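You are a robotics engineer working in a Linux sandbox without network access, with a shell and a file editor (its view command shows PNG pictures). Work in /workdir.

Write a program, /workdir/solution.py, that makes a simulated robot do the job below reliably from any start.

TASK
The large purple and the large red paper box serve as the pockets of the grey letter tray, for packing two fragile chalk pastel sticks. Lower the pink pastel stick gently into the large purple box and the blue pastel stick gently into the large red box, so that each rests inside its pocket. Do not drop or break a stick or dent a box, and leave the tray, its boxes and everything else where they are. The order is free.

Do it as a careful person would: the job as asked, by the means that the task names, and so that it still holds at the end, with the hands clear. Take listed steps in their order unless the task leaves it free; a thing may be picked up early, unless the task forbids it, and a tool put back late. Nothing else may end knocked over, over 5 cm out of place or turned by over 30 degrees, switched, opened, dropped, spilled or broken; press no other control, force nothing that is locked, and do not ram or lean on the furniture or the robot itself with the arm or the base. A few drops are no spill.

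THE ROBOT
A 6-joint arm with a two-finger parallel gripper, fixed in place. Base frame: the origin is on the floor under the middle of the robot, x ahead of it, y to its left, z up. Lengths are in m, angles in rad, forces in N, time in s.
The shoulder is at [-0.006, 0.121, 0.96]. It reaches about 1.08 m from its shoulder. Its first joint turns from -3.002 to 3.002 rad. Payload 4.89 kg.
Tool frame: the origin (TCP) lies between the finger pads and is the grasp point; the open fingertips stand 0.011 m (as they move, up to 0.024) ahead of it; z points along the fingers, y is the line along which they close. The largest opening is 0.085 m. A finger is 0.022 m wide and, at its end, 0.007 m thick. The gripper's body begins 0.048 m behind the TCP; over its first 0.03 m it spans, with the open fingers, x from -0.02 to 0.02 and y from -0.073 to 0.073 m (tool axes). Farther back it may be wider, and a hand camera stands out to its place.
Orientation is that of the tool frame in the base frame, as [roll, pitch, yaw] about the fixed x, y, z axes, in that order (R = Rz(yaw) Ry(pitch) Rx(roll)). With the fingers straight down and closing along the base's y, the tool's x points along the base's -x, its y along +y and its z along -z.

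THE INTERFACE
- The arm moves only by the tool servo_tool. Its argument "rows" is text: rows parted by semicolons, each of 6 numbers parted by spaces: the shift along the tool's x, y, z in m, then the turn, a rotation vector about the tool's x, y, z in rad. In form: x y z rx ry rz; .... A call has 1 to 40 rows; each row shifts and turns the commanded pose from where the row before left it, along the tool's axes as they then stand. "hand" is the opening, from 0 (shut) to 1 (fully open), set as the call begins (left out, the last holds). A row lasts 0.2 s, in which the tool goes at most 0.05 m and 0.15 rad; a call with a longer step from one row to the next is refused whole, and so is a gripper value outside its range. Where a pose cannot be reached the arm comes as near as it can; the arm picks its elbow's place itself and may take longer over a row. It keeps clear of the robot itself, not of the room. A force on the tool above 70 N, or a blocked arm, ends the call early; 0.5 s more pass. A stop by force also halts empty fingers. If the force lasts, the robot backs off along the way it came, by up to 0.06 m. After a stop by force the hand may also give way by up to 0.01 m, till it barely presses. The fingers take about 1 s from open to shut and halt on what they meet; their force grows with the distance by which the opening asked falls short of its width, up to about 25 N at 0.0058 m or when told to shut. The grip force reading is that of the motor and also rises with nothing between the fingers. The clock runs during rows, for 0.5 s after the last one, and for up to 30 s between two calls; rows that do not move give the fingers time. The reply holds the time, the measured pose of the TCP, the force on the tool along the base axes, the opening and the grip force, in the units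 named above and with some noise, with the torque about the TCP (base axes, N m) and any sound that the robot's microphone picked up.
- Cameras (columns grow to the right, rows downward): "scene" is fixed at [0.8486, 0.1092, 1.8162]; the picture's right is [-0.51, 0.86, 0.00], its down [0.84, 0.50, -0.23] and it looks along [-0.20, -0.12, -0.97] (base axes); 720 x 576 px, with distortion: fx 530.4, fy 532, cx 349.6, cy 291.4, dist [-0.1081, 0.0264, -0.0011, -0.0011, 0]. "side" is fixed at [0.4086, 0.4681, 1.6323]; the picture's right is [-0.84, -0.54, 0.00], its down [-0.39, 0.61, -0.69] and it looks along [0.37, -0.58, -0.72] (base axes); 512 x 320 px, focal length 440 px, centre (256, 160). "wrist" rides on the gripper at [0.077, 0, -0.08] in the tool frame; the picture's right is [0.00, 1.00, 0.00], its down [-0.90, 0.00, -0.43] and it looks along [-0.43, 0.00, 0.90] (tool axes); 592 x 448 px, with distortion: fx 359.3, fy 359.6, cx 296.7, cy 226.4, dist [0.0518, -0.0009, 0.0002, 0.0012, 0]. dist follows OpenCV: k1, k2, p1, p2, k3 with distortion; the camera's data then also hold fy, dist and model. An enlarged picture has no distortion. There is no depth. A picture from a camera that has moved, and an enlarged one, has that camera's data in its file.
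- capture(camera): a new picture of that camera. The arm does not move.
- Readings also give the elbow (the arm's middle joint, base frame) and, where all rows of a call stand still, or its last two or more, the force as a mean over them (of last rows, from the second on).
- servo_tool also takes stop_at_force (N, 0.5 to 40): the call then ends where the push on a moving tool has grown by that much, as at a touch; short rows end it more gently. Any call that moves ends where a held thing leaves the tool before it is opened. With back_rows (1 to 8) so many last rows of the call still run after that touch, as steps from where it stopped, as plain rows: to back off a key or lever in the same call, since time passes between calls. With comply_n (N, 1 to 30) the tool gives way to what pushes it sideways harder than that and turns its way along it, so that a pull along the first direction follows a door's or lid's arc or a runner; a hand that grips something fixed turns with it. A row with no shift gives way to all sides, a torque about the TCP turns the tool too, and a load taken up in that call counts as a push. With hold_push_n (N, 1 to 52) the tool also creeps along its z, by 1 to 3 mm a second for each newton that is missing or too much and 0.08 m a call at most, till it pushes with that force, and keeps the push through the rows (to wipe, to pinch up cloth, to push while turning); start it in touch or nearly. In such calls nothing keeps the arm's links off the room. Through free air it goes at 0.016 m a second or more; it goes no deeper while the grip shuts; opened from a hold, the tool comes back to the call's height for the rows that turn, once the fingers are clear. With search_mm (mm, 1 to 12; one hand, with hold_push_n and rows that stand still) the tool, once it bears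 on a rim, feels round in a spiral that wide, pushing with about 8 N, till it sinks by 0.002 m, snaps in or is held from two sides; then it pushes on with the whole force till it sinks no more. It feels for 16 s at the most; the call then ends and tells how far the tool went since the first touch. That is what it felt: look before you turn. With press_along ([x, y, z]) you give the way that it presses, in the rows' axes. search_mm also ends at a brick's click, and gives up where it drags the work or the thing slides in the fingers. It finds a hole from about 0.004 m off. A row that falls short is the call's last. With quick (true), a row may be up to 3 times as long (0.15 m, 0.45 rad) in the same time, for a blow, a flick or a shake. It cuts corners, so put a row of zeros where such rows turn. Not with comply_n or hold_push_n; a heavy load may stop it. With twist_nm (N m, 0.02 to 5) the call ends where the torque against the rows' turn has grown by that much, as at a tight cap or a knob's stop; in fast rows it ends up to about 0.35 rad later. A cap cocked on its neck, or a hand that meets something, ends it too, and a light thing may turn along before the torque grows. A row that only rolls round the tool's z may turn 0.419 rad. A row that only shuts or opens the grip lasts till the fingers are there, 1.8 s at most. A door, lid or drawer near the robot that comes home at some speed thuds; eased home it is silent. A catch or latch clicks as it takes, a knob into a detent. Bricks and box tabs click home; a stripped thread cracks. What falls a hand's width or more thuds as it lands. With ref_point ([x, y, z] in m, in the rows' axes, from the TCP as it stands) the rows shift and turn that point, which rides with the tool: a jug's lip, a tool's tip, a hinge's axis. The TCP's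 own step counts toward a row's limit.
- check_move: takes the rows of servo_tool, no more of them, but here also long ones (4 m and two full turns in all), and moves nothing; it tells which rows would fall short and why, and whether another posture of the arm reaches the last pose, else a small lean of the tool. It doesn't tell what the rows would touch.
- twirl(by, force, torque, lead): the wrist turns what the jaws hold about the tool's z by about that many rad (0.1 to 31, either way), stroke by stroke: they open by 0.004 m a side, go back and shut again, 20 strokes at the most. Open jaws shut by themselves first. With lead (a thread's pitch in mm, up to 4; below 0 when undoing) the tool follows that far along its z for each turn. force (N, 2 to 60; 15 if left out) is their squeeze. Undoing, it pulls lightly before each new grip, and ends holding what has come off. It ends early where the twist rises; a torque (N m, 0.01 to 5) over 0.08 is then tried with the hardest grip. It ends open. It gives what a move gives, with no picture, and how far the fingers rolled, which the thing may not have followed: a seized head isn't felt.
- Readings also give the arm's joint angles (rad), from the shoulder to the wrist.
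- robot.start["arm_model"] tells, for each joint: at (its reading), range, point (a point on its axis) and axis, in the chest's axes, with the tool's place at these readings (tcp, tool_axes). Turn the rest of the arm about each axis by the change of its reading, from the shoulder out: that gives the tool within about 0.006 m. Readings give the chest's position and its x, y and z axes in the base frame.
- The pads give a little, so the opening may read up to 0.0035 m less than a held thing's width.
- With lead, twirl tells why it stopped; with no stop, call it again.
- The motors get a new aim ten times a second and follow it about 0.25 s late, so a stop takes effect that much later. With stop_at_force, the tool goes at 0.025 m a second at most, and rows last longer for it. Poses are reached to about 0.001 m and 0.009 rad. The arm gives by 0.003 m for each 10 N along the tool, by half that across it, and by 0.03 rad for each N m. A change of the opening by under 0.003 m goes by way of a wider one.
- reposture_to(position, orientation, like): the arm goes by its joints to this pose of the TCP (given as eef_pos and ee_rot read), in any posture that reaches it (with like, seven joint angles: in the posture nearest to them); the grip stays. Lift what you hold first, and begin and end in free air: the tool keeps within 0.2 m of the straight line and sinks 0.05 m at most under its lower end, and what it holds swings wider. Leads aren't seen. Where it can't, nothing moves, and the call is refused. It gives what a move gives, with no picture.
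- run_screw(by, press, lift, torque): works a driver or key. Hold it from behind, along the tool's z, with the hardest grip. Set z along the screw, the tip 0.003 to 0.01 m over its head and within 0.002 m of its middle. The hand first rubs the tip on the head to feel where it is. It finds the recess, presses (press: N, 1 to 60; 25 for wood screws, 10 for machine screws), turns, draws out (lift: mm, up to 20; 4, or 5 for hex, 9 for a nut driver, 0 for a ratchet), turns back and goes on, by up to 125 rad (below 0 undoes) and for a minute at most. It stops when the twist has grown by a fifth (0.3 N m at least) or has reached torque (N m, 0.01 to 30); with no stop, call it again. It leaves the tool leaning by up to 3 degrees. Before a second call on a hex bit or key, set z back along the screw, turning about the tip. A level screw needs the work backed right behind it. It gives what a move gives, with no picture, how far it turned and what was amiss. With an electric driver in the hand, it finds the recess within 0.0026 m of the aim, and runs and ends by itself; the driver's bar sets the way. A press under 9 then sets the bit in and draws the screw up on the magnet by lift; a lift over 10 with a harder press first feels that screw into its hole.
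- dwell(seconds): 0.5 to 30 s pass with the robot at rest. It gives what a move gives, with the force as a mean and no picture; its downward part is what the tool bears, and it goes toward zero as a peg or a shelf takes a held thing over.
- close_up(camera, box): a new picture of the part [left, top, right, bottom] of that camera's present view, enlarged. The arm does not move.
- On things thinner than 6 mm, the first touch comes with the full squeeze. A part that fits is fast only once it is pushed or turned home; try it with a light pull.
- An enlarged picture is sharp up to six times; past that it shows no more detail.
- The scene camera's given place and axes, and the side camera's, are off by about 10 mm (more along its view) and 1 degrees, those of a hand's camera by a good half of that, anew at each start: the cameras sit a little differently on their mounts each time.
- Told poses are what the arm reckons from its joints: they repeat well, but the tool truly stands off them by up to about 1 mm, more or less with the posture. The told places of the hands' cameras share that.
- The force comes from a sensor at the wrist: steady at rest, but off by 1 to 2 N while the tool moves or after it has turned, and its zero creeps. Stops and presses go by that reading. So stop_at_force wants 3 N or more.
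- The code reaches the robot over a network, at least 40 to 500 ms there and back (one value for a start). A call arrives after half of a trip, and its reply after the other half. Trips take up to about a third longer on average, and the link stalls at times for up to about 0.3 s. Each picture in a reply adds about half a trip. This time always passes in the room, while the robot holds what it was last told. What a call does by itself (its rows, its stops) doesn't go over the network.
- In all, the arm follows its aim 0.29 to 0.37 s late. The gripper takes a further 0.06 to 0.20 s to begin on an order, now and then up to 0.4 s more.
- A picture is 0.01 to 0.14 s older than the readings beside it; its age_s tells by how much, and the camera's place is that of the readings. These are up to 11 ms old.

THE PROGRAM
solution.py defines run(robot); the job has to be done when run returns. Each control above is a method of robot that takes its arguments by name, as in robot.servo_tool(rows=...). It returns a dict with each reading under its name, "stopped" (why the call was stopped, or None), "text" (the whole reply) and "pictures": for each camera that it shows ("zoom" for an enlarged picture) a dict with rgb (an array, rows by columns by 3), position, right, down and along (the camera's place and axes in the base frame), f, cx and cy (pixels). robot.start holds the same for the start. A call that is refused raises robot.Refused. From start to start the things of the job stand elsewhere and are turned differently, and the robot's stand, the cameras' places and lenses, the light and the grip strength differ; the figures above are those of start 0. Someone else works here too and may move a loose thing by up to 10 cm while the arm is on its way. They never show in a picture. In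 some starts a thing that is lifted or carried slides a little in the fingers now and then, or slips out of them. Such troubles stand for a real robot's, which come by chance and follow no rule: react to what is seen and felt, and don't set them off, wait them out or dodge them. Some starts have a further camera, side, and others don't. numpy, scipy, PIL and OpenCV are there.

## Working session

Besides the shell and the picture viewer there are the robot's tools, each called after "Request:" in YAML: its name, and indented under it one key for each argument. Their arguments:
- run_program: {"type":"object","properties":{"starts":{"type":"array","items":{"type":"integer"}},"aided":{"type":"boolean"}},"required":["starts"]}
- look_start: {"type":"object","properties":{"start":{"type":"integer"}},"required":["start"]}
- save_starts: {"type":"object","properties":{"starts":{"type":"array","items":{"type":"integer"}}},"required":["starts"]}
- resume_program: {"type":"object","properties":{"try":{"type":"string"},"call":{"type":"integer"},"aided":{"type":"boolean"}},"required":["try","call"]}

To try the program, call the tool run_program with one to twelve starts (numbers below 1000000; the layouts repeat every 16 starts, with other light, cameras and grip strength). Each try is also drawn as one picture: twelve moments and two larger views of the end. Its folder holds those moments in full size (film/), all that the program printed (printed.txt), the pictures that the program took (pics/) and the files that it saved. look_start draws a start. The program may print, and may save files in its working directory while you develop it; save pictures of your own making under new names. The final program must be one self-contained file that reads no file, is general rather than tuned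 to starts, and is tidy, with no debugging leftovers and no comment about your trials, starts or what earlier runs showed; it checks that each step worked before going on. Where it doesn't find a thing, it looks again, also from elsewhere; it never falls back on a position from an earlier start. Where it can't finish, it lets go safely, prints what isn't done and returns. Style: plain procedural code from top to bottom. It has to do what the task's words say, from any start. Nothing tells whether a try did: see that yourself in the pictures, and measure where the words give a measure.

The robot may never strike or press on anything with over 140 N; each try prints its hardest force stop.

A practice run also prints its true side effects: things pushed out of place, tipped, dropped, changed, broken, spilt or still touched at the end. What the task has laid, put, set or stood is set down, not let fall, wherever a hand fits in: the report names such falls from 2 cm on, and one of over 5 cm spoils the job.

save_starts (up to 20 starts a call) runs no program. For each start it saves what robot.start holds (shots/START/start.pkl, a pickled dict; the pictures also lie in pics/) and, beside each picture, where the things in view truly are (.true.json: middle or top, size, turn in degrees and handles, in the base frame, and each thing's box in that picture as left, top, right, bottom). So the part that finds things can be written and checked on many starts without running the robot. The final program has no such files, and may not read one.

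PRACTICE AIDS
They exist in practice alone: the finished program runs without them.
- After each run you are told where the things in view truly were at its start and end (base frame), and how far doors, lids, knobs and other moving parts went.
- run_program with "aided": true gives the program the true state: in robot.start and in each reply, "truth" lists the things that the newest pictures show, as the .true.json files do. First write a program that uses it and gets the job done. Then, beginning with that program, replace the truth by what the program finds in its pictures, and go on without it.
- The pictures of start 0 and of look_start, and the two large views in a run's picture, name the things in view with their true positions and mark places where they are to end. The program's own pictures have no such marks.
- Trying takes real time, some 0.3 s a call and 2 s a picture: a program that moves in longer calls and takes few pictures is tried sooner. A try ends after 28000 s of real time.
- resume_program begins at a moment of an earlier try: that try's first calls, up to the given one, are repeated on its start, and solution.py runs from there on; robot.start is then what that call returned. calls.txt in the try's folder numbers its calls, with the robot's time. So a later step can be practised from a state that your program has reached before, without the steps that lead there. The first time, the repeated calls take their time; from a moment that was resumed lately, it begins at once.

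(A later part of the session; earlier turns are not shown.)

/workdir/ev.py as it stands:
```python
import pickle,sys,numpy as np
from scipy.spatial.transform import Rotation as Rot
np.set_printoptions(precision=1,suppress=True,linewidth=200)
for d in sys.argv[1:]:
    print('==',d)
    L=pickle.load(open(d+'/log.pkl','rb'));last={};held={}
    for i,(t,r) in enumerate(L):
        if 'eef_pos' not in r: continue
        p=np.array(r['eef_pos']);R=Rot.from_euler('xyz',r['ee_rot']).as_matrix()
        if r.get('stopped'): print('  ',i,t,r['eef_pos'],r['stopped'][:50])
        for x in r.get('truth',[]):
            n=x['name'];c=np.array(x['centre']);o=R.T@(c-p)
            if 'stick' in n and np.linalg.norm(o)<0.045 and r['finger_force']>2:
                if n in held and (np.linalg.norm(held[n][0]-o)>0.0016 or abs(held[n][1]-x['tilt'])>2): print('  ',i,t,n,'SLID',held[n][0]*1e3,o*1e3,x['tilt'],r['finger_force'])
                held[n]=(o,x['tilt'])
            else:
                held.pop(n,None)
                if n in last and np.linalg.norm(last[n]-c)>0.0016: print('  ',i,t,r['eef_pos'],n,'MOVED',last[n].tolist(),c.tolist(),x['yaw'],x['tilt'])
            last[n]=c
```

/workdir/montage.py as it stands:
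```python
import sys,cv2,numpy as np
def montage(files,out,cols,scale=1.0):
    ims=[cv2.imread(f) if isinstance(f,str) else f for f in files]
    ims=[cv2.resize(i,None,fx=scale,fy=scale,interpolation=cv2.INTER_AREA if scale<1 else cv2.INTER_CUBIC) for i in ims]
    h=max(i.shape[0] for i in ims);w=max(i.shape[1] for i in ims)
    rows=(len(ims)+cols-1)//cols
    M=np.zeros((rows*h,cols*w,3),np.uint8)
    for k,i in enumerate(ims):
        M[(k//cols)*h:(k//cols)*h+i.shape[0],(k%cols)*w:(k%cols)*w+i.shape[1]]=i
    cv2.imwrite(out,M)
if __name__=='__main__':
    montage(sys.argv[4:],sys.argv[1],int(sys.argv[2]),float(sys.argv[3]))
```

Request:
run_program:
  starts: [1,2,3,4,5,6,7,8,10,11,13,15]
  aided: true

```text
start 1: the program ran to its end; ended at 81 s after 48 calls; force stops 0; side effects: none; picture: runs/003_start1/film.png
truly, at the start (base frame, m): pink pastel stick middle [0.889, -0.241, 0.755], turned -121.0 degrees; purple large paper box middle [0.94, 0.03, 0.772], turned -90.0 degrees; blue pastel stick middle [0.959, -0.154, 0.755], turned 37.0 degrees; red large paper box middle [0.94, 0.17, 0.772], turned -90.0 degrees
truly, at the end (base frame, m): pink pastel stick middle [0.94, 0.031, 0.76], turned -135.0 degrees; purple large paper box middle [0.94, 0.03, 0.772], turned -90.0 degrees; blue pastel stick middle [0.94, 0.17, 0.76], turned 45.0 degrees; red large paper box middle [0.94, 0.17, 0.772], turned -90.0 degrees; letter tray middle [0.94, 0.1, 0.782], turned 0.0 degrees; blue paper box middle [1.166, 0.283, 0.763], turned -64.0 degrees; pale green paper sheet middle [1.17, 0.05, 0.751], its own corners [[1.098, 0.128, 0.752], [1.092, -0.022, 0.754], [1.241, -0.028, 0.75], [1.248, 0.122, 0.75]], 100% lying open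; pale yellow paper box middle [1.202, 0.281, 0.788], turned -65.0 degrees; neon yellow paper box middle [1.245, 0.262, 0.763], turned -62.0 degrees; hot pink paper box middle [1.298, 0.159, 0.763], turned -107.0 degrees; pale teal paper box middle [1.311, 0.112, 0.788], turned -48.0 degrees; coat button middle [1.17, 0.46, 0.752], turned -77.0 degrees; green paper box middle [1.309, 0.068, 0.763], turned -121.0 degrees; golden yellow paper box middle [1.305, -0.032, 0.763], turned -135.0 degrees
pink pastel stick pitch 0.0 [ 0.889 -0.241  0.755] -121.0
MOVED {'name': 'pink pastel stick', 'centre': [0.888, -0.189, 0.755], 'size': [0.06, 0.01, 0.01], 'yaw': -125.0, 'tilt': 0, 'foot_top_z': [0.75, 0.76]}
pink pastel stick pitch 0.0 [ 0.888 -0.189  0.755] -125.0
grip 0.01 6.5
blue pastel stick pitch -0.03 [ 0.959 -0.154  0.755] 37.0
grip 0.01 6.3

start 2: the program ran to its end; ended at 81 s after 42 calls; force stops 0; side effects: none; picture: runs/003_start2/film.png
truly, at the start (base frame, m): pink pastel stick middle [0.835, -0.38, 0.755], turned -63.0 degrees; purple large paper box middle [0.84, -0.02, 0.772], turned -90.0 degrees; blue pastel stick middle [0.852, -0.449, 0.755], turned 166.0 degrees; red large paper box middle [0.84, 0.12, 0.772], turned -90.0 degrees
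truly, at the end (base frame, m): pink pastel stick middle [0.84, -0.02, 0.76], turned -45.0 degrees; purple large paper box middle [0.84, -0.02, 0.772], turned -90.0 degrees; blue pastel stick middle [0.839, 0.12, 0.76], turned 135.0 degrees; red large paper box middle [0.84, 0.12, 0.772], turned -90.0 degrees; letter tray middle [0.84, 0.05, 0.782], turned 0.0 degrees; blue paper box middle [1.066, 0.233, 0.763], turned -64.0 degrees; pale green paper sheet middle [1.07, 0.0, 0.751], its own corners [[0.998, 0.078, 0.752], [0.992, -0.072, 0.754], [1.141, -0.078, 0.75], [1.148, 0.072, 0.75]], 100% lying open; pale yellow paper box middle [1.102, 0.231, 0.788], turned -65.0 degrees; coat button middle [1.03, 0.36, 0.752], turned -61.0 degrees; neon yellow paper box middle [1.145, 0.212, 0.763], turned -62.0 degrees; coat button middle [1.005, 0.42, 0.752], turned -24.0 degrees; hot pink paper box middle [1.198, 0.109, 0.763], turned -107.0 degrees; coat button middle [1.11, 0.36, 0.752], turned -3.0 degrees; pale teal paper box middle [1.211, 0.062, 0.788], turned -48.0 degrees; coat button middle [1.07, 0.41, 0.752], turned -77.0 degrees; green paper box middle [1.209, 0.018, 0.763], turned -121.0 degrees
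pink pastel stick pitch 0.0 [ 0.835 -0.38   0.755] -63.0
grip 0.01 6.9
blue pastel stick pitch -0.03 [ 0.852 -0.449  0.755] 166.0
grip 0.01 6.5

start 3: the program ran to its end; ended at 85 s after 48 calls; force stops 0; side effects: none; picture: runs/003_start3/film.png
truly, at the start (base frame, m): pink pastel stick middle [0.885, -0.227, 0.755], turned 45.0 degrees; purple large paper box middle [0.64, -0.02, 0.772], turned -90.0 degrees; blue pastel stick middle [0.778, -0.187, 0.755], turned -172.0 degrees; red large paper box middle [0.64, 0.12, 0.772], turned -90.0 degrees; letter tray middle [0.64, 0.05, 0.782], turned 0.0 degrees
truly, at the end (base frame, m): pink pastel stick middle [0.641, -0.02, 0.76], turned 45.0 degrees; purple large paper box middle [0.64, -0.02, 0.772], turned -90.0 degrees; blue pastel stick middle [0.64, 0.121, 0.76], turned -135.0 degrees; red large paper box middle [0.64, 0.12, 0.772], turned -90.0 degrees; letter tray middle [0.64, 0.05, 0.782], turned 0.0 degrees; blue paper box middle [0.866, 0.233, 0.763], turned -64.0 degrees; pale green paper sheet middle [0.87, 0.0, 0.751], its own corners [[0.798, 0.078, 0.752], [0.792, -0.072, 0.754], [0.941, -0.078, 0.75], [0.948, 0.071, 0.75]], 100% lying open; pale yellow paper box middle [0.902, 0.231, 0.788], turned -65.0 degrees; coat button middle [0.83, 0.36, 0.752], turned -61.0 degrees; neon yellow paper box middle [0.946, 0.212, 0.763], turned -62.0 degrees; coat button middle [0.805, 0.42, 0.752], turned -24.0 degrees; hot pink paper box middle [0.998, 0.109, 0.763], turned -107.0 degrees; coat button middle [0.91, 0.36, 0.752], turned -3.0 degrees; pale teal paper box middle [1.011, 0.062, 0.788], turned -48.0 degrees; coat button middle [0.87, 0.41, 0.752],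 turned -77.0 degrees; green paper box middle [1.009, 0.018, 0.763], turned -121.0 degrees
pink pastel stick pitch 0.0 [ 0.885 -0.227  0.755] 45.0
grip 0.0099 15.2
blue pastel stick pitch 0.0 [ 0.778 -0.187  0.755] -172.0
MOVED {'name': 'blue pastel stick', 'centre': [0.716, -0.2, 0.755], 'size': [0.052, 0.01, 0.01], 'yaw': -172.0, 'tilt': 0, 'foot_top_z': [0.75, 0.76]}
blue pastel stick pitch 0.0 [ 0.716 -0.2    0.755] -172.0
grip 0.0099 14.8

start 4: the program ran to its end; ended at 74 s after 42 calls; force stops 0; side effects: none; picture: runs/003_start4/film.png
truly, at the start (base frame, m): pink pastel stick middle [0.863, -0.407, 0.755], turned -30.0 degrees; purple large paper box middle [0.89, -0.02, 0.772], turned -90.0 degrees; blue pastel stick middle [0.79, -0.285, 0.755], turned -98.0 degrees; red large paper box middle [0.89, 0.12, 0.772], turned -90.0 degrees
truly, at the end (base frame, m): pink pastel stick middle [0.89, -0.02, 0.76], turned -45.0 degrees; purple large paper box middle [0.89, -0.02, 0.772], turned -90.0 degrees; blue pastel stick middle [0.89, 0.119, 0.76], turned -135.0 degrees; red large paper box middle [0.89, 0.12, 0.772], turned -90.0 degrees; letter tray middle [0.89, 0.05, 0.782], turned 0.0 degrees; blue paper box middle [1.116, 0.233, 0.763], turned -64.0 degrees; pale green paper sheet middle [1.12, 0.0, 0.751], its own corners [[1.048, 0.078, 0.752], [1.042, -0.072, 0.754], [1.191, -0.078, 0.75], [1.198, 0.072, 0.75]], 100% lying open; pale yellow paper box middle [1.152, 0.231, 0.788], turned -65.0 degrees; coat button middle [1.08, 0.36, 0.752], turned -61.0 degrees; neon yellow paper box middle [1.195, 0.212, 0.763], turned -62.0 degrees; coat button middle [1.055, 0.42, 0.752], turned -24.0 degrees; hot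 pink paper box middle [1.248, 0.109, 0.763], turned -107.0 degrees; coat button middle [1.16, 0.36, 0.752], turned -3.0 degrees; pale teal paper box middle [1.261, 0.062, 0.788], turned -48.0 degrees; coat button middle [1.12, 0.41, 0.752], turned -77.0 degrees; green paper box middle [1.259, 0.018, 0.763], turned -121.0 degrees
pink pastel stick pitch 0.0 [ 0.863 -0.407  0.755] -30.0
grip 0.0101 6.1
blue pastel stick pitch 0.0 [ 0.79  -0.285  0.755] -98.0
grip 0.0101 7.4

start 5: the program ran to its end; ended at 83 s after 42 calls; force stops 0; side effects: none; picture: runs/003_start5/film.png
truly, at the start (base frame, m): pink pastel stick middle [0.929, -0.249, 0.755], turned 150.0 degrees; purple large paper box middle [0.89, 0.03, 0.772], turned -90.0 degrees; blue pastel stick middle [0.815, -0.154, 0.755], turned 141.0 degrees; red large paper box middle [0.89, 0.17, 0.772], turned -90.0 degrees
truly, at the end (base frame, m): pink pastel stick middle [0.89, 0.031, 0.76], turned 135.0 degrees; purple large paper box middle [0.891, 0.03, 0.772], turned -90.0 degrees; blue pastel stick middle [0.89, 0.171, 0.76], turned 135.0 degrees; red large paper box middle [0.89, 0.17, 0.772], turned -90.0 degrees; letter tray middle [0.89, 0.1, 0.782], turned 0.0 degrees; blue paper box middle [1.116, 0.283, 0.763], turned -64.0 degrees; pale green paper sheet middle [1.12, 0.05, 0.751], its own corners [[1.048, 0.128, 0.752], [1.042, -0.022, 0.754], [1.191, -0.028, 0.75], [1.198, 0.121, 0.75]], 100% lying open; pale yellow paper box middle [1.152, 0.281, 0.788], turned -65.0 degrees; coat button middle [1.08, 0.41, 0.752], turned -61.0 degrees; neon yellow paper box middle [1.196, 0.262, 0.763], turned -62.0 degrees; hot pink paper box middle [1.248, 0.159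, 0.763], turned -107.0 degrees; coat button middle [1.16, 0.41, 0.752], turned -3.0 degrees; pale teal paper box middle [1.261, 0.112, 0.788], turned -48.0 degrees; coat button middle [1.12, 0.46, 0.752], turned -77.0 degrees; green paper box middle [1.259, 0.067, 0.763], turned -121.0 degrees; coat button middle [1.09, 0.52, 0.752], turned -40.0 degrees
pink pastel stick pitch 0.0 [ 0.929 -0.249  0.755] 150.0
grip 0.0101 7.2
blue pastel stick pitch 0.0 [ 0.815 -0.154  0.755] 141.0
grip 0.0101 8.7

start 6: the program ran to its end; ended at 85 s after 48 calls; force stops 0; side effects: none; picture: runs/003_start6/film.png
truly, at the start (base frame, m): pink pastel stick middle [0.706, 0.576, 0.755], turned -124.0 degrees; purple large paper box middle [0.396, 0.58, 0.772], turned -45.0 degrees; blue pastel stick middle [0.618, 0.472, 0.755], turned 130.0 degrees; red large paper box middle [0.297, 0.679, 0.772], turned -45.0 degrees
truly, at the end (base frame, m): pink pastel stick middle [0.397, 0.58, 0.76], turned -90.0 degrees; purple large paper box middle [0.396, 0.58, 0.772], turned -45.0 degrees; blue pastel stick middle [0.298, 0.679, 0.76], turned 90.0 degrees; red large paper box middle [0.297, 0.679, 0.772], turned -45.0 degrees; letter tray middle [0.346, 0.629, 0.782], turned 45.0 degrees; blue paper box middle [0.377, 0.918, 0.763], turned -19.0 degrees; pale green paper sheet middle [0.544, 0.756, 0.751], its own corners [[0.438, 0.761, 0.752], [0.54, 0.651, 0.754], [0.65, 0.752, 0.75], [0.549, 0.862, 0.75]], 100% lying open; pale yellow paper box middle [0.403, 0.942, 0.788], turned -20.0 degrees; neon yellow paper box middle [0.448, 0.96, 0.763], turned -17.0 degrees; hot pink paper box middle [0.558, 0.924, 0.763], turned -62.0 degrees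; pale teal paper box middle [0.6, 0.9, 0.788], turned -3.0 degrees; green paper box middle [0.63, 0.867, 0.763], turned -76.0 degrees; golden yellow paper box middle [0.698, 0.794, 0.763], turned -90.0 degrees
truly, parts that move: ink pad lid turns from 0 (shut) to 180 (open) degrees: 180 at the start, 180 to 180 on the way, 180 at the end
pink pastel stick pitch 0.0 [0.706 0.576 0.755] -124.0
grip 0.0101 5.8
blue pastel stick pitch 0.0 [0.618 0.472 0.755] 130.0
MOVED {'name': 'blue pastel stick', 'centre': [0.556, 0.473, 0.755], 'size': [0.052, 0.01, 0.01], 'yaw': 131.0, 'tilt': 0, 'foot_top_z': [0.75, 0.76]}
blue pastel stick pitch 0.0 [0.556 0.473 0.755] 131.0
grip 0.0101 4.9

start 7: the program ran to its end; ended at 78 s after 42 calls; force stops 0; side effects: none; picture: runs/003_start7/film.png
truly, at the start (base frame, m): pink pastel stick middle [0.86, -0.244, 0.755], turned -58.0 degrees; purple large paper box middle [0.94, -0.02, 0.772], turned -90.0 degrees; blue pastel stick middle [0.851, -0.313, 0.755], turned 88.0 degrees; red large paper box middle [0.94, 0.12, 0.772], turned -90.0 degrees
truly, at the end (base frame, m): pink pastel stick middle [0.94, -0.02, 0.76], turned -45.0 degrees; purple large paper box middle [0.94, -0.02, 0.772], turned -90.0 degrees; blue pastel stick middle [0.941, 0.12, 0.76], turned 45.0 degrees; red large paper box middle [0.94, 0.12, 0.772], turned -90.0 degrees; letter tray middle [0.94, 0.05, 0.782], turned 0.0 degrees; pale green paper sheet middle [1.17, 0.0, 0.751], its own corners [[1.098, 0.078, 0.752], [1.092, -0.072, 0.754], [1.241, -0.078, 0.75], [1.248, 0.071, 0.75]], 100% lying open; pale yellow paper box middle [1.202, 0.231, 0.788], turned -65.0 degrees; coat button middle [1.13, 0.36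, 0.752], turned -61.0 degrees; neon yellow paper box middle [1.246, 0.212, 0.763], turned -62.0 degrees; coat button middle [1.105, 0.42, 0.752], turned -24.0 degrees; hot pink paper box middle [1.298, 0.109, 0.763], turned -107.0 degrees; coat button middle [1.21, 0.36, 0.752], turned -3.0 degrees; pale teal paper box middle [1.311, 0.062, 0.788], turned -48.0 degrees; coat button middle [1.17, 0.41, 0.752], turned -77.0 degrees; green paper box middle [1.309, 0.017, 0.763], turned -121.0 degrees; golden yellow paper box middle [1.305, -0.083, 0.763], turned -135.0 degrees
pink pastel stick pitch 0.0 [ 0.86  -0.244  0.755] -58.0
grip 0.0101 24.8
blue pastel stick pitch 0.0 [ 0.851 -0.313  0.755] 88.0
grip 0.0101 24.8

start 8: the program ran to its end; ended at 79 s after 42 calls; force stops 0; side effects: none; picture: runs/003_start8/film.png
truly, at the start (base frame, m): pink pastel stick middle [0.754, 0.508, 0.755], turned 168.0 degrees; purple large paper box middle [0.467, 0.509, 0.772], turned -45.0 degrees; blue pastel stick middle [0.737, 0.438, 0.755], turned 0.0 degrees; red large paper box middle [0.368, 0.608, 0.772], turned -45.0 degrees; letter tray middle [0.417, 0.559, 0.782], turned 45.0 degrees
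truly, at the end (base frame, m): pink pastel stick middle [0.466, 0.509, 0.76], turned 180.0 degrees; purple large paper box middle [0.467, 0.509, 0.772], turned -45.0 degrees; blue pastel stick middle [0.367, 0.608, 0.76], turned 0.0 degrees; red large paper box middle [0.369, 0.608, 0.772], turned -45.0 degrees; letter tray middle [0.417, 0.559, 0.782], turned 45.0 degrees; blue paper box middle [0.448, 0.848, 0.763], turned -19.0 degrees; pale green paper sheet middle [0.615, 0.686, 0.751], its own corners [[0.509, 0.69, 0.752], [0.61, 0.58, 0.754], [0.721, 0.681, 0.75], [0.619, 0.792, 0.75]], 100% lying open; pale yellow paper box middle [0.474, 0.872, 0.788], turned -20.0 degrees; coat button middle [0.332, 0.912, 0.752], turned -16.0 degrees; neon yellow paper box middle [0.519, 0.889, 0.763], turned -17.0 degrees; coat button middle [0.272, 0.937, 0.752], turned 21.0 degrees; hot pink paper box middle [0.628, 0.854, 0.763], turned -62.0 degrees; coat button middle [0.389, 0.969, 0.752], turned 42.0 degrees; pale teal paper box middle [0.671, 0.829, 0.788], turned -3.0 degrees; coat button middle [0.325, 0.976, 0.752], turned -32.0 degrees; green paper box middle [0.701, 0.796, 0.763], turned -76.0 degrees
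pink pastel stick pitch 0.0 [0.754 0.508 0.755] 168.0
grip 0.0099 3.1
blue pastel stick pitch 0.0 [0.737 0.438 0.755] 0.0
grip 0.0099 5.8

start 10: the program ran to its end; ended at 79 s after 42 calls; force stops 0; side effects: none; picture: runs/003_start10/film.png
truly, at the start (base frame, m): pink pastel stick middle [0.98, -0.218, 0.755], turned 40.0 degrees; purple large paper box middle [0.89, 0.03, 0.772], turned -90.0 degrees; blue pastel stick middle [0.817, -0.186, 0.755], turned -94.0 degrees; red large paper box middle [0.89, 0.17, 0.772], turned -90.0 degrees
truly, at the end (base frame, m): pink pastel stick middle [0.89, 0.03, 0.76], turned 45.0 degrees; purple large paper box middle [0.89, 0.03, 0.772], turned -90.0 degrees; blue pastel stick middle [0.89, 0.171, 0.76], turned -135.0 degrees; red large paper box middle [0.89, 0.17, 0.772], turned -90.0 degrees; letter tray middle [0.89, 0.1, 0.782], turned 0.0 degrees; blue paper box middle [1.116, 0.283, 0.763], turned -64.0 degrees; pale green paper sheet middle [1.12, 0.05, 0.751], its own corners [[1.048, 0.128, 0.752], [1.042, -0.022, 0.754], [1.191, -0.028, 0.75], [1.198, 0.122, 0.75]], 100% lying open; pale yellow paper box middle [1.152, 0.281, 0.788], turned -65.0 degrees; coat button middle [1.08, 0.41, 0.752], turned -61.0 degrees; neon yellow paper box middle [1.195, 0.262, 0.763], turned -62.0 degrees; coat button middle [1.055, 0.47, 0.752], turned -24.0 degrees; hot pink paper box middle [1.248, 0.159, 0.763], turned -107.0 degrees; coat button middle [1.16, 0.41, 0.752], turned -3.0 degrees; pale teal paper box middle [1.261, 0.112, 0.788], turned -48.0 degrees; coat button middle [1.12, 0.46, 0.752], turned -77.0 degrees; green paper box middle [1.259, 0.068, 0.763], turned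 -121.0 degrees
truly, parts that move: ink pad lid turns from 0 (shut) to 180 (open) degrees: 180 at the start, 180 to 180 on the way, 180 at the end
pink pastel stick pitch -0.24 [ 0.98  -0.218  0.755] 40.0
grip 0.0101 23.0
blue pastel stick pitch 0.0 [ 0.817 -0.186  0.755] -94.0
grip 0.0101 23.5

start 11: the program ran to its end; ended at 75 s after 42 calls; force stops 0; side effects: none; picture: runs/003_start11/film.png
truly, at the start (base frame, m): pink pastel stick middle [1.014, -0.066, 0.755], turned -151.0 degrees; purple large paper box middle [0.84, 0.08, 0.772], turned -90.0 degrees; blue pastel stick middle [0.831, -0.152, 0.755], turned -127.0 degrees; red large paper box middle [0.84, 0.22, 0.772], turned -90.0 degrees
truly, at the end (base frame, m): pink pastel stick middle [0.839, 0.08, 0.76], turned -135.0 degrees; purple large paper box middle [0.84, 0.08, 0.772], turned -90.0 degrees; blue pastel stick middle [0.838, 0.22, 0.76], turned -135.0 degrees; red large paper box middle [0.84, 0.22, 0.772], turned -90.0 degrees; letter tray middle [0.84, 0.15, 0.782], turned 0.0 degrees; blue paper box middle [1.066, 0.333, 0.763], turned -64.0 degrees; pale green paper sheet middle [1.07, 0.1, 0.751], its own corners [[0.998, 0.178, 0.752], [0.992, 0.028, 0.754], [1.141, 0.022, 0.75], [1.148, 0.172, 0.75]], 100% lying open; pale yellow paper box middle [1.102, 0.331, 0.788], turned -65.0 degrees; coat button middle [1.03, 0.46, 0.752], turned -61.0 degrees; neon yellow paper box middle [1.145, 0.312, 0.763], turned -62.0 degrees; coat button middle [1.005, 0.52, 0.752], turned -24.0 degrees; hot pink paper box middle [1.198, 0.209, 0.763], turned -107.0 degrees; coat button middle [1.11, 0.46, 0.752], turned -3.0 degrees; pale teal paper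 box middle [1.211, 0.162, 0.788], turned -48.0 degrees; coat button middle [1.07, 0.51, 0.752], turned -77.0 degrees; green paper box middle [1.209, 0.118, 0.763], turned -121.0 degrees
pink pastel stick pitch -0.21 [ 1.014 -0.066  0.755] -151.0
grip 0.0099 24.5
blue pastel stick pitch 0.0 [ 0.831 -0.152  0.755] -127.0
grip 0.0099 24.3

start 13: the program ran to its end; ended at 76 s after 42 calls; force stops 0; side effects: none; picture: runs/003_start13/film.png
truly, at the start (base frame, m): pink pastel stick middle [0.711, -0.225, 0.755], turned 87.0 degrees; purple large paper box middle [0.84, 0.03, 0.772], turned -90.0 degrees; blue pastel stick middle [0.851, -0.213, 0.755], turned -174.0 degrees; red large paper box middle [0.84, 0.17, 0.772], turned -90.0 degrees; letter tray middle [0.84, 0.1, 0.782], turned 0.0 degrees
truly, at the end (base frame, m): pink pastel stick middle [0.84, 0.03, 0.76], turned 45.0 degrees; purple large paper box middle [0.84, 0.03, 0.772], turned -90.0 degrees; blue pastel stick middle [0.841, 0.171, 0.76], turned -135.0 degrees; red large paper box middle [0.841, 0.17, 0.772], turned -90.0 degrees; letter tray middle [0.84, 0.1, 0.782], turned 0.0 degrees; blue paper box middle [1.066, 0.283, 0.763], turned -64.0 degrees; pale green paper sheet middle [1.07, 0.05, 0.751], its own corners [[0.998, 0.128, 0.752], [0.992, -0.022, 0.754], [1.141, -0.028, 0.75], [1.148, 0.121, 0.75]], 100% lying open; pale yellow paper box middle [1.102, 0.281, 0.788], turned -65.0 degrees; neon yellow paper box middle [1.146, 0.262, 0.763], turned -62.0 degrees; hot pink paper box middle [1.198, 0.159, 0.763], turned -107.0 degrees; pale teal paper box middle [1.211, 0.112, 0.788], turned -48.0 degrees; green paper box middle [1.209, 0.067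, 0.763], turned -121.0 degrees; golden yellow paper box middle [1.205, -0.033, 0.763], turned -135.0 degrees
pink pastel stick pitch 0.0 [ 0.711 -0.225  0.755] 87.0
grip 0.01 12.8
blue pastel stick pitch 0.0 [ 0.851 -0.213  0.755] -174.0
grip 0.01 12.3

start 15: the program ran to its end; ended at 80 s after 42 calls; force stops 0; side effects: none; picture: runs/003_start15/film.png
truly, at the start (base frame, m): pink pastel stick middle [0.819, -0.298, 0.755], turned -45.0 degrees; purple large paper box middle [0.94, -0.02, 0.772], turned -90.0 degrees; blue pastel stick middle [0.93, -0.307, 0.755], turned 121.0 degrees; red large paper box middle [0.94, 0.12, 0.772], turned -90.0 degrees
truly, at the end (base frame, m): pink pastel stick middle [0.939, -0.02, 0.76], turned -45.0 degrees; purple large paper box middle [0.94, -0.02, 0.772], turned -90.0 degrees; blue pastel stick middle [0.94, 0.12, 0.76], turned 135.0 degrees; red large paper box middle [0.941, 0.12, 0.772], turned -90.0 degrees; letter tray middle [0.94, 0.05, 0.782], turned 0.0 degrees; blue paper box middle [1.166, 0.233, 0.763], turned -64.0 degrees; pale green paper sheet middle [1.17, 0.0, 0.751], its own corners [[1.098, 0.078, 0.752], [1.092, -0.072, 0.754], [1.241, -0.078, 0.75], [1.248, 0.071, 0.75]], 100% lying open; pale yellow paper box middle [1.202, 0.231, 0.788], turned -65.0 degrees; coat button middle [1.13, 0.36, 0.752], turned -61.0 degrees; neon yellow paper box middle [1.246, 0.212, 0.763], turned -62.0 degrees; coat button middle [1.105, 0.42, 0.752], turned -24.0 degrees; hot pink paper box middle [1.298, 0.109, 0.763], turned -107.0 degrees; coat button middle [1.21, 0.36, 0.752], turned -3.0 degrees; pale teal paper box middle [1.311, 0.062, 0.788], turned -48.0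 degrees; coat button middle [1.17, 0.41, 0.752], turned -77.0 degrees; green paper box middle [1.309, 0.017, 0.763], turned -121.0 degrees
pink pastel stick pitch 0.0 [ 0.819 -0.298  0.755] -45.0
grip 0.01 8.2
blue pastel stick pitch -0.09 [ 0.93  -0.307  0.755] 121.0
grip 0.01 9.5
```

```bash
cd /workdir; python3 ev.py runs/003_start* | cut -c1-200; python3 - <<'E'
import pickle,glob,numpy as np
from scipy.spatial.transform import Rotation as Rot
np.set_printoptions(precision=1,suppress=True,linewidth=200)
for d in sorted(glob.glob('runs/003_start*')):
    L=pickle.load(open(d+'/log.pkl','rb'))
    E=np.array([np.r_[np.array(r['eef_pos'])-r['aim'][0],(Rot.from_euler('xyz',r['ee_rot'])*Rot.from_matrix(r['aim'][1]).inv()).as_rotvec()] for t,r in L if 'aim' in r])*1e3
    print(d[-7:],E.mean(0),E.std(0),[r['finger_force'] for t,r in L if r.get('grip_width',1)<0.012][:7])
E
```

```text
== runs/003_start1
   10 over3 [0.8892, -0.2407, 0.7916] pink pastel stick MOVED [0.889, -0.241, 0.755] [0.888, -0.189, 0.755] -125.0 0
== runs/003_start10
== runs/003_start11
== runs/003_start13
== runs/003_start15
== runs/003_start2
== runs/003_start3
   28 over3 [0.779, -0.187, 0.7923] blue pastel stick MOVED [0.778, -0.187, 0.755] [0.716, -0.2, 0.755] -172.0 0
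== runs/003_start4
== runs/003_start5
== runs/003_start6
   27 over2 [0.6188, 0.4713, 0.8273] blue pastel stick MOVED [0.618, 0.472, 0.755] [0.558, 0.473, 0.755] 131.0 0
   28 over3 [0.6185, 0.4712, 0.7933] blue pastel stick MOVED [0.558, 0.473, 0.755] [0.556, 0.473, 0.755] 131.0 0
== runs/003_start7
== runs/003_start8
_start1 [ 0.1  0.5 -1.1  0.3 -1.   0.6] [0.3 0.4 0.5 1.7 1.7 2.4] [6.5, 6.1, 6.4, 6.1, 6.6, 6.3, 6.3]
start10 [ 0.1  0.4 -0.4  1.8 -1.4  0.6] [0.4 0.4 0.6 2.  2.3 2.5] [23.0, 23.0, 23.3, 23.0, 23.0, 23.4, 22.8]
start11 [-1.   0.1 -0.1  1.7  1.6 -1.5] [0.7 0.3 0.4 2.  2.6 1.5] [24.5, 24.0, 24.3, 24.2, 24.3, 24.2, 24.1]
start13 [-0.1  0.1 -1.   0.8  3.  -2.4] [0.6 0.3 0.7 1.  2.  2.9] [12.8, 12.2, 12.5, 12.4, 11.9, 12.1, 12.2]
start15 [-0.6 -0.  -1.3  0.7  1.2  1.6] [0.4 0.3 0.6 1.8 2.4 2.2] [8.2, 8.9, 7.9, 8.2, 8.6, 7.8, 8.2]
_start2 [-0.5 -0.1  0.  -0.3  0.1  0.1] [0.4 0.3 0.4 1.5 2.1 1.1] [6.9, 6.7, 6.8, 6.6, 6.8, 7.7, 7.3]
_start3 [ 0.6  0.2 -0.3  2.2 -0.2  0.2] [0.5 0.3 0.4 1.  2.8 1. ] [15.2, 15.2, 14.7, 14.6, 14.4, 14.8, 14.6]
_start4 [-0.5 -0.3 -0.3 -0.4 -0.2 -1.2] [0.3 0.4 0.6 1.7 2.7 1.8] [6.1, 6.6, 7.4, 6.6, 7.0, 6.7, 6.8]
_start5 [-0.6  0.4 -0.9 -0.9  1.5 -1.5] [0.4 0.4 0.6 1.2 1.8 2.3] [7.2, 7.0, 7.2, 6.6, 7.1, 7.0, 7.3]
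_start6 [ 0.6 -0.3  0.3  0.7  0.1 -1.5] [0.3 0.3 0.5 2.5 2.3 2.8] [5.8, 4.9, 5.4, 5.5, 5.8, 5.6, 5.7]
_start7 [ 0.2  0.2  0.1 -0.3  0.4 -0.2] [0.4 0.2 0.4 2.8 2.4 2.3] [24.8, 24.5, 24.8, 24.9, 23.8, 24.1, 25.2]
_start8 [-0.8 -0.2 -1.2  1.1  1.  -0.3] [0.5 0.4 0.7 2.  1.8 1.9] [3.1, 4.1, 3.7, 3.4, 4.2, 3.8, 4.2]
```

```bash
cd /workdir; python3 - <<'E'
import pickle,glob,numpy as np
from montage import montage
ims=[]
for s in (13,10,5,7):
    L=pickle.load(open(f'runs/003_start{s}/log.pkl','rb'))
    C=[(t,r['pictures']['wrist']['rgb'][...,::-1]) for t,r in L if t.startswith('cap')]
    ims+=[C[i][1] for i in (0,2,3,4,6,7)]
montage(ims,'view/a.png',6,0.55)
E
```

```text
(no output)
```

View /workdir/view/a.png

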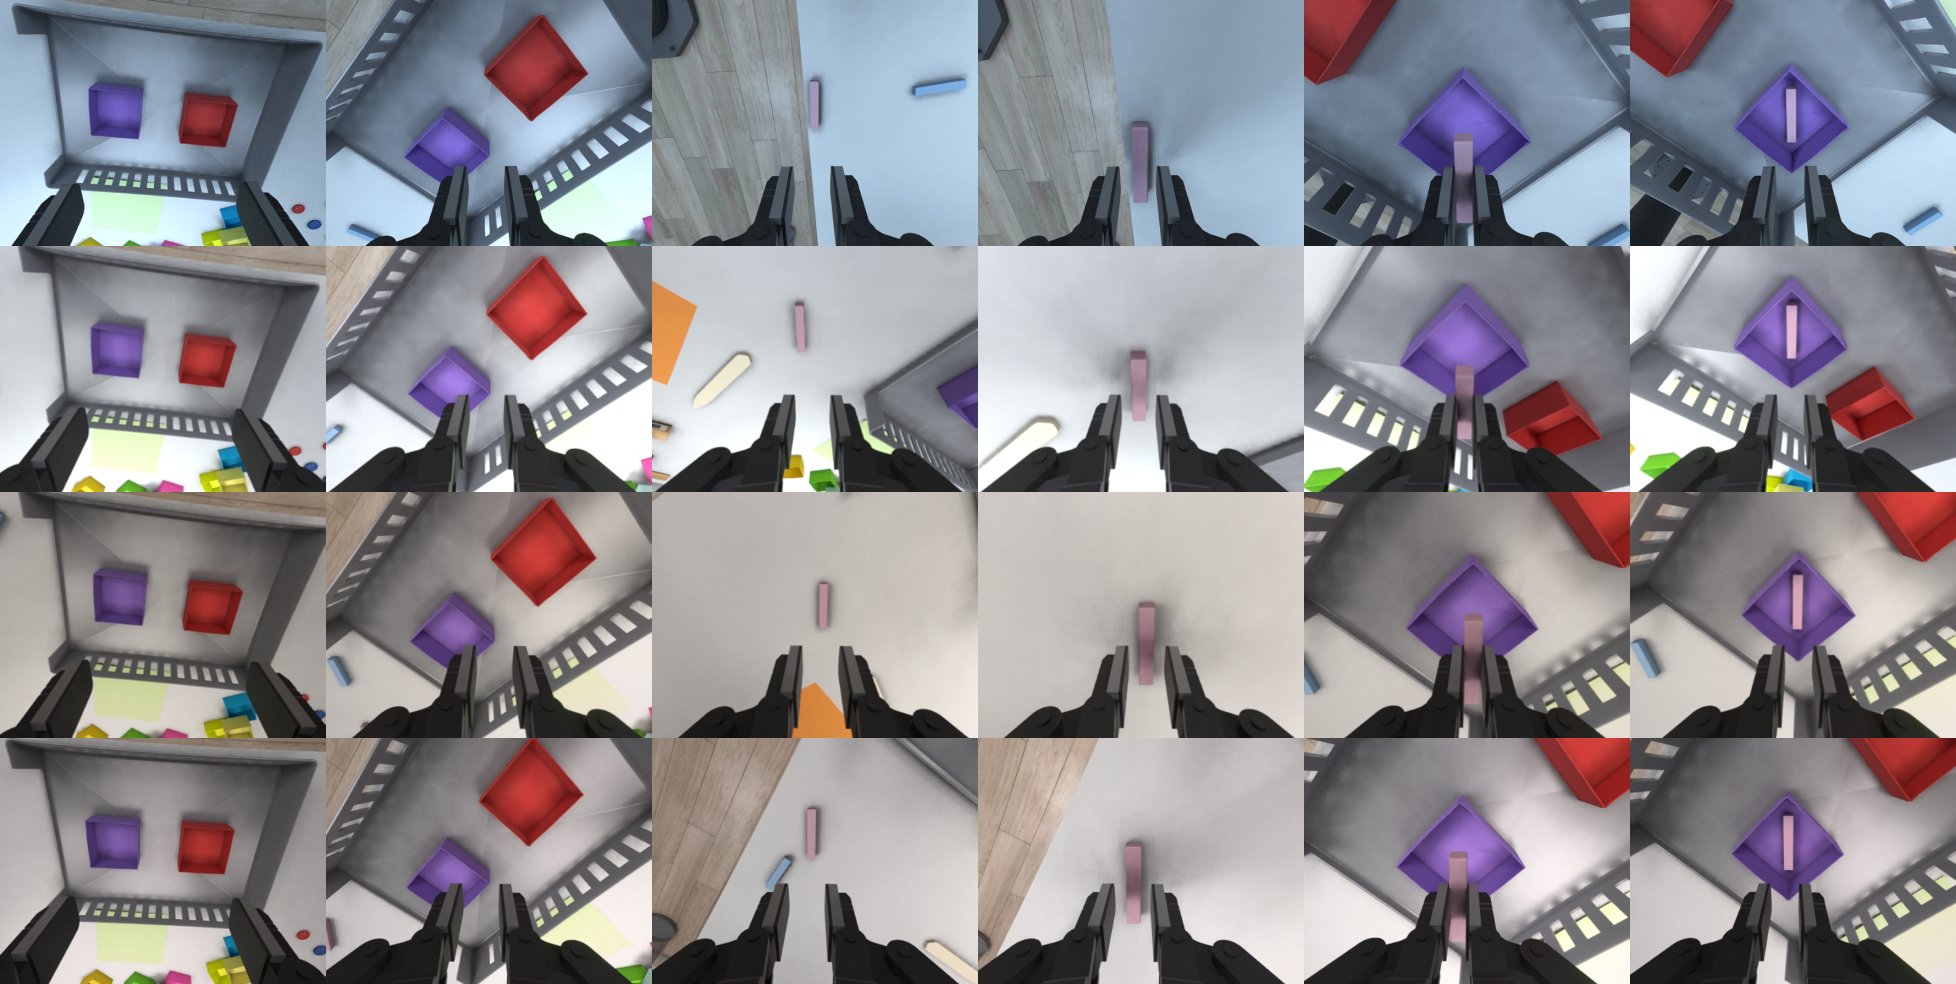

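Request:
save_starts:
  starts: [20,21,22,23,24,25,26,27,28,29,30,31,32,33,34,35,36,37,38,39]

```text
shots/20: start.pkl, pics/000_scene.true.json, pics/000_wrist.true.json, pics/000_side.true.json
shots/21: start.pkl, pics/000_scene.true.json, pics/000_wrist.true.json, pics/000_side.true.json
shots/22: start.pkl, pics/000_scene.true.json, pics/000_wrist.true.json, pics/000_side.true.json
shots/23: start.pkl, pics/000_scene.true.json, pics/000_wrist.true.json, pics/000_side.true.json
shots/24: start.pkl, pics/000_scene.true.json, pics/000_wrist.true.json, pics/000_side.true.json
shots/25: start.pkl, pics/000_scene.true.json, pics/000_wrist.true.json, pics/000_side.true.json
shots/26: start.pkl, pics/000_scene.true.json, pics/000_wrist.true.json, pics/000_side.true.json
shots/27: start.pkl, pics/000_scene.true.json, pics/000_wrist.true.json, pics/000_side.true.json
shots/28: start.pkl, pics/000_scene.true.json, pics/000_wrist.true.json, pics/000_side.true.json
shots/29: start.pkl, pics/000_scene.true.json, pics/000_wrist.true.json, pics/000_side.true.json
shots/30: start.pkl, pics/000_scene.true.json, pics/000_wrist.true.json, pics/000_side.true.json
shots/31: start.pkl, pics/000_scene.true.json, pics/000_wrist.true.json, pics/000_side.true.json
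shots/32: start.pkl, pics/000_scene.true.json, pics/000_wrist.true.json, pics/000_side.true.json
shots/33: start.pkl, pics/000_scene.true.json, pics/000_wrist.true.json, pics/000_side.true.json
shots/34: start.pkl, pics/000_scene.true.json, pics/000_wrist.true.json, pics/000_side.true.json
shots/35: start.pkl, pics/000_scene.true.json, pics/000_wrist.true.json, pics/000_side.true.json
shots/36: start.pkl, pics/000_scene.true.json, pics/000_wrist.true.json, pics/000_side.true.json
shots/37: start.pkl, pics/000_scene.true.json, pics/000_wrist.true.json, pics/000_side.true.json
shots/38: start.pkl, pics/000_scene.true.json, pics/000_wrist.true.json, pics/000_side.true.json
shots/39: start.pkl, pics/000_scene.true.json, pics/000_wrist.true.json, pics/000_side.true.json
```

Request:
save_starts:
  starts: [40,41,42,43,44,45,46,47,48,49,50,51,52,53,54,55,56,57,58,59]

```text
shots/40: start.pkl, pics/000_scene.true.json, pics/000_wrist.true.json, pics/000_side.true.json
shots/41: start.pkl, pics/000_scene.true.json, pics/000_wrist.true.json, pics/000_side.true.json
shots/42: start.pkl, pics/000_scene.true.json, pics/000_wrist.true.json, pics/000_side.true.json
shots/43: start.pkl, pics/000_scene.true.json, pics/000_wrist.true.json, pics/000_side.true.json
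shots/44: start.pkl, pics/000_scene.true.json, pics/000_wrist.true.json, pics/000_side.true.json
shots/45: start.pkl, pics/000_scene.true.json, pics/000_wrist.true.json, pics/000_side.true.json
shots/46: start.pkl, pics/000_scene.true.json, pics/000_wrist.true.json, pics/000_side.true.json
shots/47: start.pkl, pics/000_scene.true.json, pics/000_wrist.true.json, pics/000_side.true.json
shots/48: start.pkl, pics/000_scene.true.json, pics/000_wrist.true.json, pics/000_side.true.json
shots/49: start.pkl, pics/000_scene.true.json, pics/000_wrist.true.json, pics/000_side.true.json
shots/50: start.pkl, pics/000_scene.true.json, pics/000_wrist.true.json, pics/000_side.true.json
shots/51: start.pkl, pics/000_scene.true.json, pics/000_wrist.true.json, pics/000_side.true.json
shots/52: start.pkl, pics/000_scene.true.json, pics/000_wrist.true.json, pics/000_side.true.json
shots/53: start.pkl, pics/000_scene.true.json, pics/000_wrist.true.json, pics/000_side.true.json
shots/54: start.pkl, pics/000_scene.true.json, pics/000_wrist.true.json, pics/000_side.true.json
shots/55: start.pkl, pics/000_scene.true.json, pics/000_wrist.true.json, pics/000_side.true.json
shots/56: start.pkl, pics/000_scene.true.json, pics/000_wrist.true.json, pics/000_side.true.json
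shots/57: start.pkl, pics/000_scene.true.json, pics/000_wrist.true.json, pics/000_side.true.json
shots/58: start.pkl, pics/000_scene.true.json, pics/000_wrist.true.json, pics/000_side.true.json
shots/59: start.pkl, pics/000_scene.true.json, pics/000_wrist.true.json, pics/000_side.true.json
```

Request:
save_starts:
  starts: [60,61,62,63,64,65,66,67,68,69,70,71,72,73,74,75,76,77,78,79]

```text
shots/60: start.pkl, pics/000_scene.true.json, pics/000_wrist.true.json, pics/000_side.true.json
shots/61: start.pkl, pics/000_scene.true.json, pics/000_wrist.true.json, pics/000_side.true.json
shots/62: start.pkl, pics/000_scene.true.json, pics/000_wrist.true.json, pics/000_side.true.json
shots/63: start.pkl, pics/000_scene.true.json, pics/000_wrist.true.json, pics/000_side.true.json
shots/64: start.pkl, pics/000_scene.true.json, pics/000_wrist.true.json, pics/000_side.true.json
shots/65: start.pkl, pics/000_scene.true.json, pics/000_wrist.true.json, pics/000_side.true.json
shots/66: start.pkl, pics/000_scene.true.json, pics/000_wrist.true.json, pics/000_side.true.json
shots/67: start.pkl, pics/000_scene.true.json, pics/000_wrist.true.json, pics/000_side.true.json
shots/68: start.pkl, pics/000_scene.true.json, pics/000_wrist.true.json, pics/000_side.true.json
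shots/69: start.pkl, pics/000_scene.true.json, pics/000_wrist.true.json, pics/000_side.true.json
shots/70: start.pkl, pics/000_scene.true.json, pics/000_wrist.true.json, pics/000_side.true.json
shots/71: start.pkl, pics/000_scene.true.json, pics/000_wrist.true.json, pics/000_side.true.json
shots/72: start.pkl, pics/000_scene.true.json, pics/000_wrist.true.json, pics/000_side.true.json
shots/73: start.pkl, pics/000_scene.true.json, pics/000_wrist.true.json, pics/000_side.true.json
shots/74: start.pkl, pics/000_scene.true.json, pics/000_wrist.true.json, pics/000_side.true.json
shots/75: start.pkl, pics/000_scene.true.json, pics/000_wrist.true.json, pics/000_side.true.json
shots/76: start.pkl, pics/000_scene.true.json, pics/000_wrist.true.json, pics/000_side.true.json
shots/77: start.pkl, pics/000_scene.true.json, pics/000_wrist.true.json, pics/000_side.true.json
shots/78: start.pkl, pics/000_scene.true.json, pics/000_wrist.true.json, pics/000_side.true.json
shots/79: start.pkl, pics/000_scene.true.json, pics/000_wrist.true.json, pics/000_side.true.json
```

```bash
cd /workdir; cat > col.py <<'E'
import pickle,glob,numpy as np,cv2,json
from montage import montage
np.set_printoptions(precision=2,suppress=True,linewidth=200)
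def chroma(rgb,s=0.8):
    f=np.log(cv2.GaussianBlur(rgb.astype(np.float32),(0,0),s)+8)
    return np.dstack([f[...,0]-f[...,1],f[...,2]-f[...,1]])
def neutral(rgb):
    c=chroma(rgb);red=((c[...,0]>0.8)&(abs(c[...,1])<0.4)).astype(np.uint8)
    pur=((c[...,1]>0.45)&(c[...,0]>0.1)).astype(np.uint8)
    red&=cv2.dilate(pur,np.ones((201,201),np.uint8))
    n,l,st,_=cv2.connectedComponentsWithStats(red);m=(l==1+st[1:,4].argmax()).astype(np.uint8)
    ring=(cv2.dilate(m,np.ones((31,31),np.uint8))-cv2.dilate(m,np.ones((11,11),np.uint8)))>0
    return np.median(c[ring],0)
def hist(X):
    H,_,_=np.histogram2d(X[:,1],X[:,0],bins=[np.linspace(-.6,1.4,401),np.linspace(-.8,2,561)])
    H=cv2.applyColorMap((np.log1p(H)/np.log1p(H.max())*1.4).clip(0,1).__mul__(255).astype(np.uint8),cv2.COLORMAP_TURBO)
    for v in np.arange(-.8,2,.2):
        x=int((v+.8)*200);H[::4,x]=255;cv2.putText(H,'%.1f'%v,(x,10),0,.35,(255,255,255))
    for v in np.arange(-.6,1.39,.2):
        x=int((v+.6)*200);H[x,::4]=255;cv2.putText(H,'%.1f'%v,(0,x),0,.35,(255,255,255))
    return H
X=[];Y=[];Z=[]
for d in sorted(glob.glob('runs/003_start*')):
    L=pickle.load(open(d+'/log.pkl','rb'))
    C=[(t,r['pictures']['wrist']['rgb']) for t,r in L if t.startswith('cap')]
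    n=neutral(C[0][1]);print(d[-7:],n,neutral(C[2][1]),[np.median(chroma(c)[20:200,200:400].reshape(-1,2),0)-n for t,c in C if t=='cap near'],chroma(C[4][1])[20:60,480:560].reshape(-1,2).std(0).round(3).tolist())
    for t,c in C: (X if t in('cap near','cap over','cap held') else Y).append((chroma(c)-n).reshape(-1,2))
P=[];B=[];N=[]
for i in range(80):
    s=pickle.load(open(f'shots/{i}/start.pkl','rb'));rgb=s['pictures']['scene']['rgb']
    if 'side' not in s['pictures']: print('no side',i)
    T={t['name']:t for t in json.load(open(f'shots/{i}/pics/000_scene.true.json'))['things']}
    try: n=neutral(rgb)
    except Exception: print('fail',i);continue
    N.append(n)
    c=chroma(rgb)-n
    for nm,l,d in (('pink pastel stick',P,[.9,.45]),('blue pastel stick',B,[-.7,.7])):
        if nm not in T: print('hidden',i,nm);continue
        a,b,e,f=T[nm]['box'];v=c[b:f+1,a:e+1].reshape(-1,2);Z.append(v);l.append(np.r_[v[np.argsort(v@d)[-40:]].mean(0),i])
for l in (P,B,N): print(np.percentile(np.array(l),[0,5,50,95,100],axis=0).T[:2])
montage([hist(np.concatenate(v)) for v in (X,Y,Z)],'view/a.png',3,1.1)
E
python3 col.py | sed 's/array//g; s/, dtype=float32//g' | cut -c1-150
```

```text
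_start1 [-0.    0.05] [0.   0.04] [([-0.04, -0.01]), ([-0.03, -0.01]), ([-0.03, -0.01])] [0.03500000014901161, 0.03799999877810478]
start10 [-0.01  0.02] [-0.    0.02] [([-0.02,  0.01]), ([-0.02,  0.  ])] [0.003000000026077032, 0.0020000000949949026]
start11 [0.02 0.02] [0.03 0.02] [([-0.02, -0.01]), ([-0.03, -0.01])] [0.004999999888241291, 0.004999999888241291]
start13 [-0.1   0.12] [-0.11  0.12] [([-0.04, -0.01]), ([-0.04, -0.01])] [0.004000000189989805, 0.003000000026077032]
start15 [0.01 0.01] [0.02 0.01] [([ 0.08, -0.1 ]), ([-0.02,  0.01])] [0.08399999886751175, 0.11900000274181366]
_start2 [-0.    0.04] [0.   0.04] [([-0.02, -0.01]), ([-0.02, -0.01])] [0.003000000026077032, 0.003000000026077032]
_start3 [0.04 0.01] [0.04 0.01] [([-0.02, -0.02]), ([-0.03, -0.01]), ([-0.02, -0.01])] [0.003000000026077032, 0.003000000026077032]
_start4 [0.04 0.07] [0.04 0.07] [([-0.03, -0.01]), ([-0.03, -0.01])] [0.003000000026077032, 0.003000000026077032]
_start5 [ 0.05 -0.03] [ 0.05 -0.04] [([-0.02,  0.01]), ([-0.02,  0.01])] [0.003000000026077032, 0.003000000026077032]
_start6 [-0.    0.04] [0.   0.04] [([-0.02, -0.01]), ([-0.02, -0.01]), ([-0.02, -0.01])] [0.004000000189989805, 0.003000000026077032]
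_start7 [0.05 0.  ] [0.05 0.  ] [([-0.03, -0.01]), ([-0.03, -0.01])] [0.003000000026077032, 0.003000000026077032]
_start8 [-0.01  0.06] [-0.    0.06] [([-0.02, -0.02]), ([-0.03, -0.01])] [0.004000000189989805, 0.004999999888241291]
[[0.17 0.18 0.19 0.21 0.21]
 [0.05 0.06 0.07 0.1  0.11]]
[[-0.23 -0.22 -0.2  -0.18 -0.17]
 [ 0.11  0.12  0.13  0.16  0.16]]
[[-0.04 -0.02  0.03  0.09  0.14]
 [-0.04 -0.03  0.03  0.07  0.09]]
```

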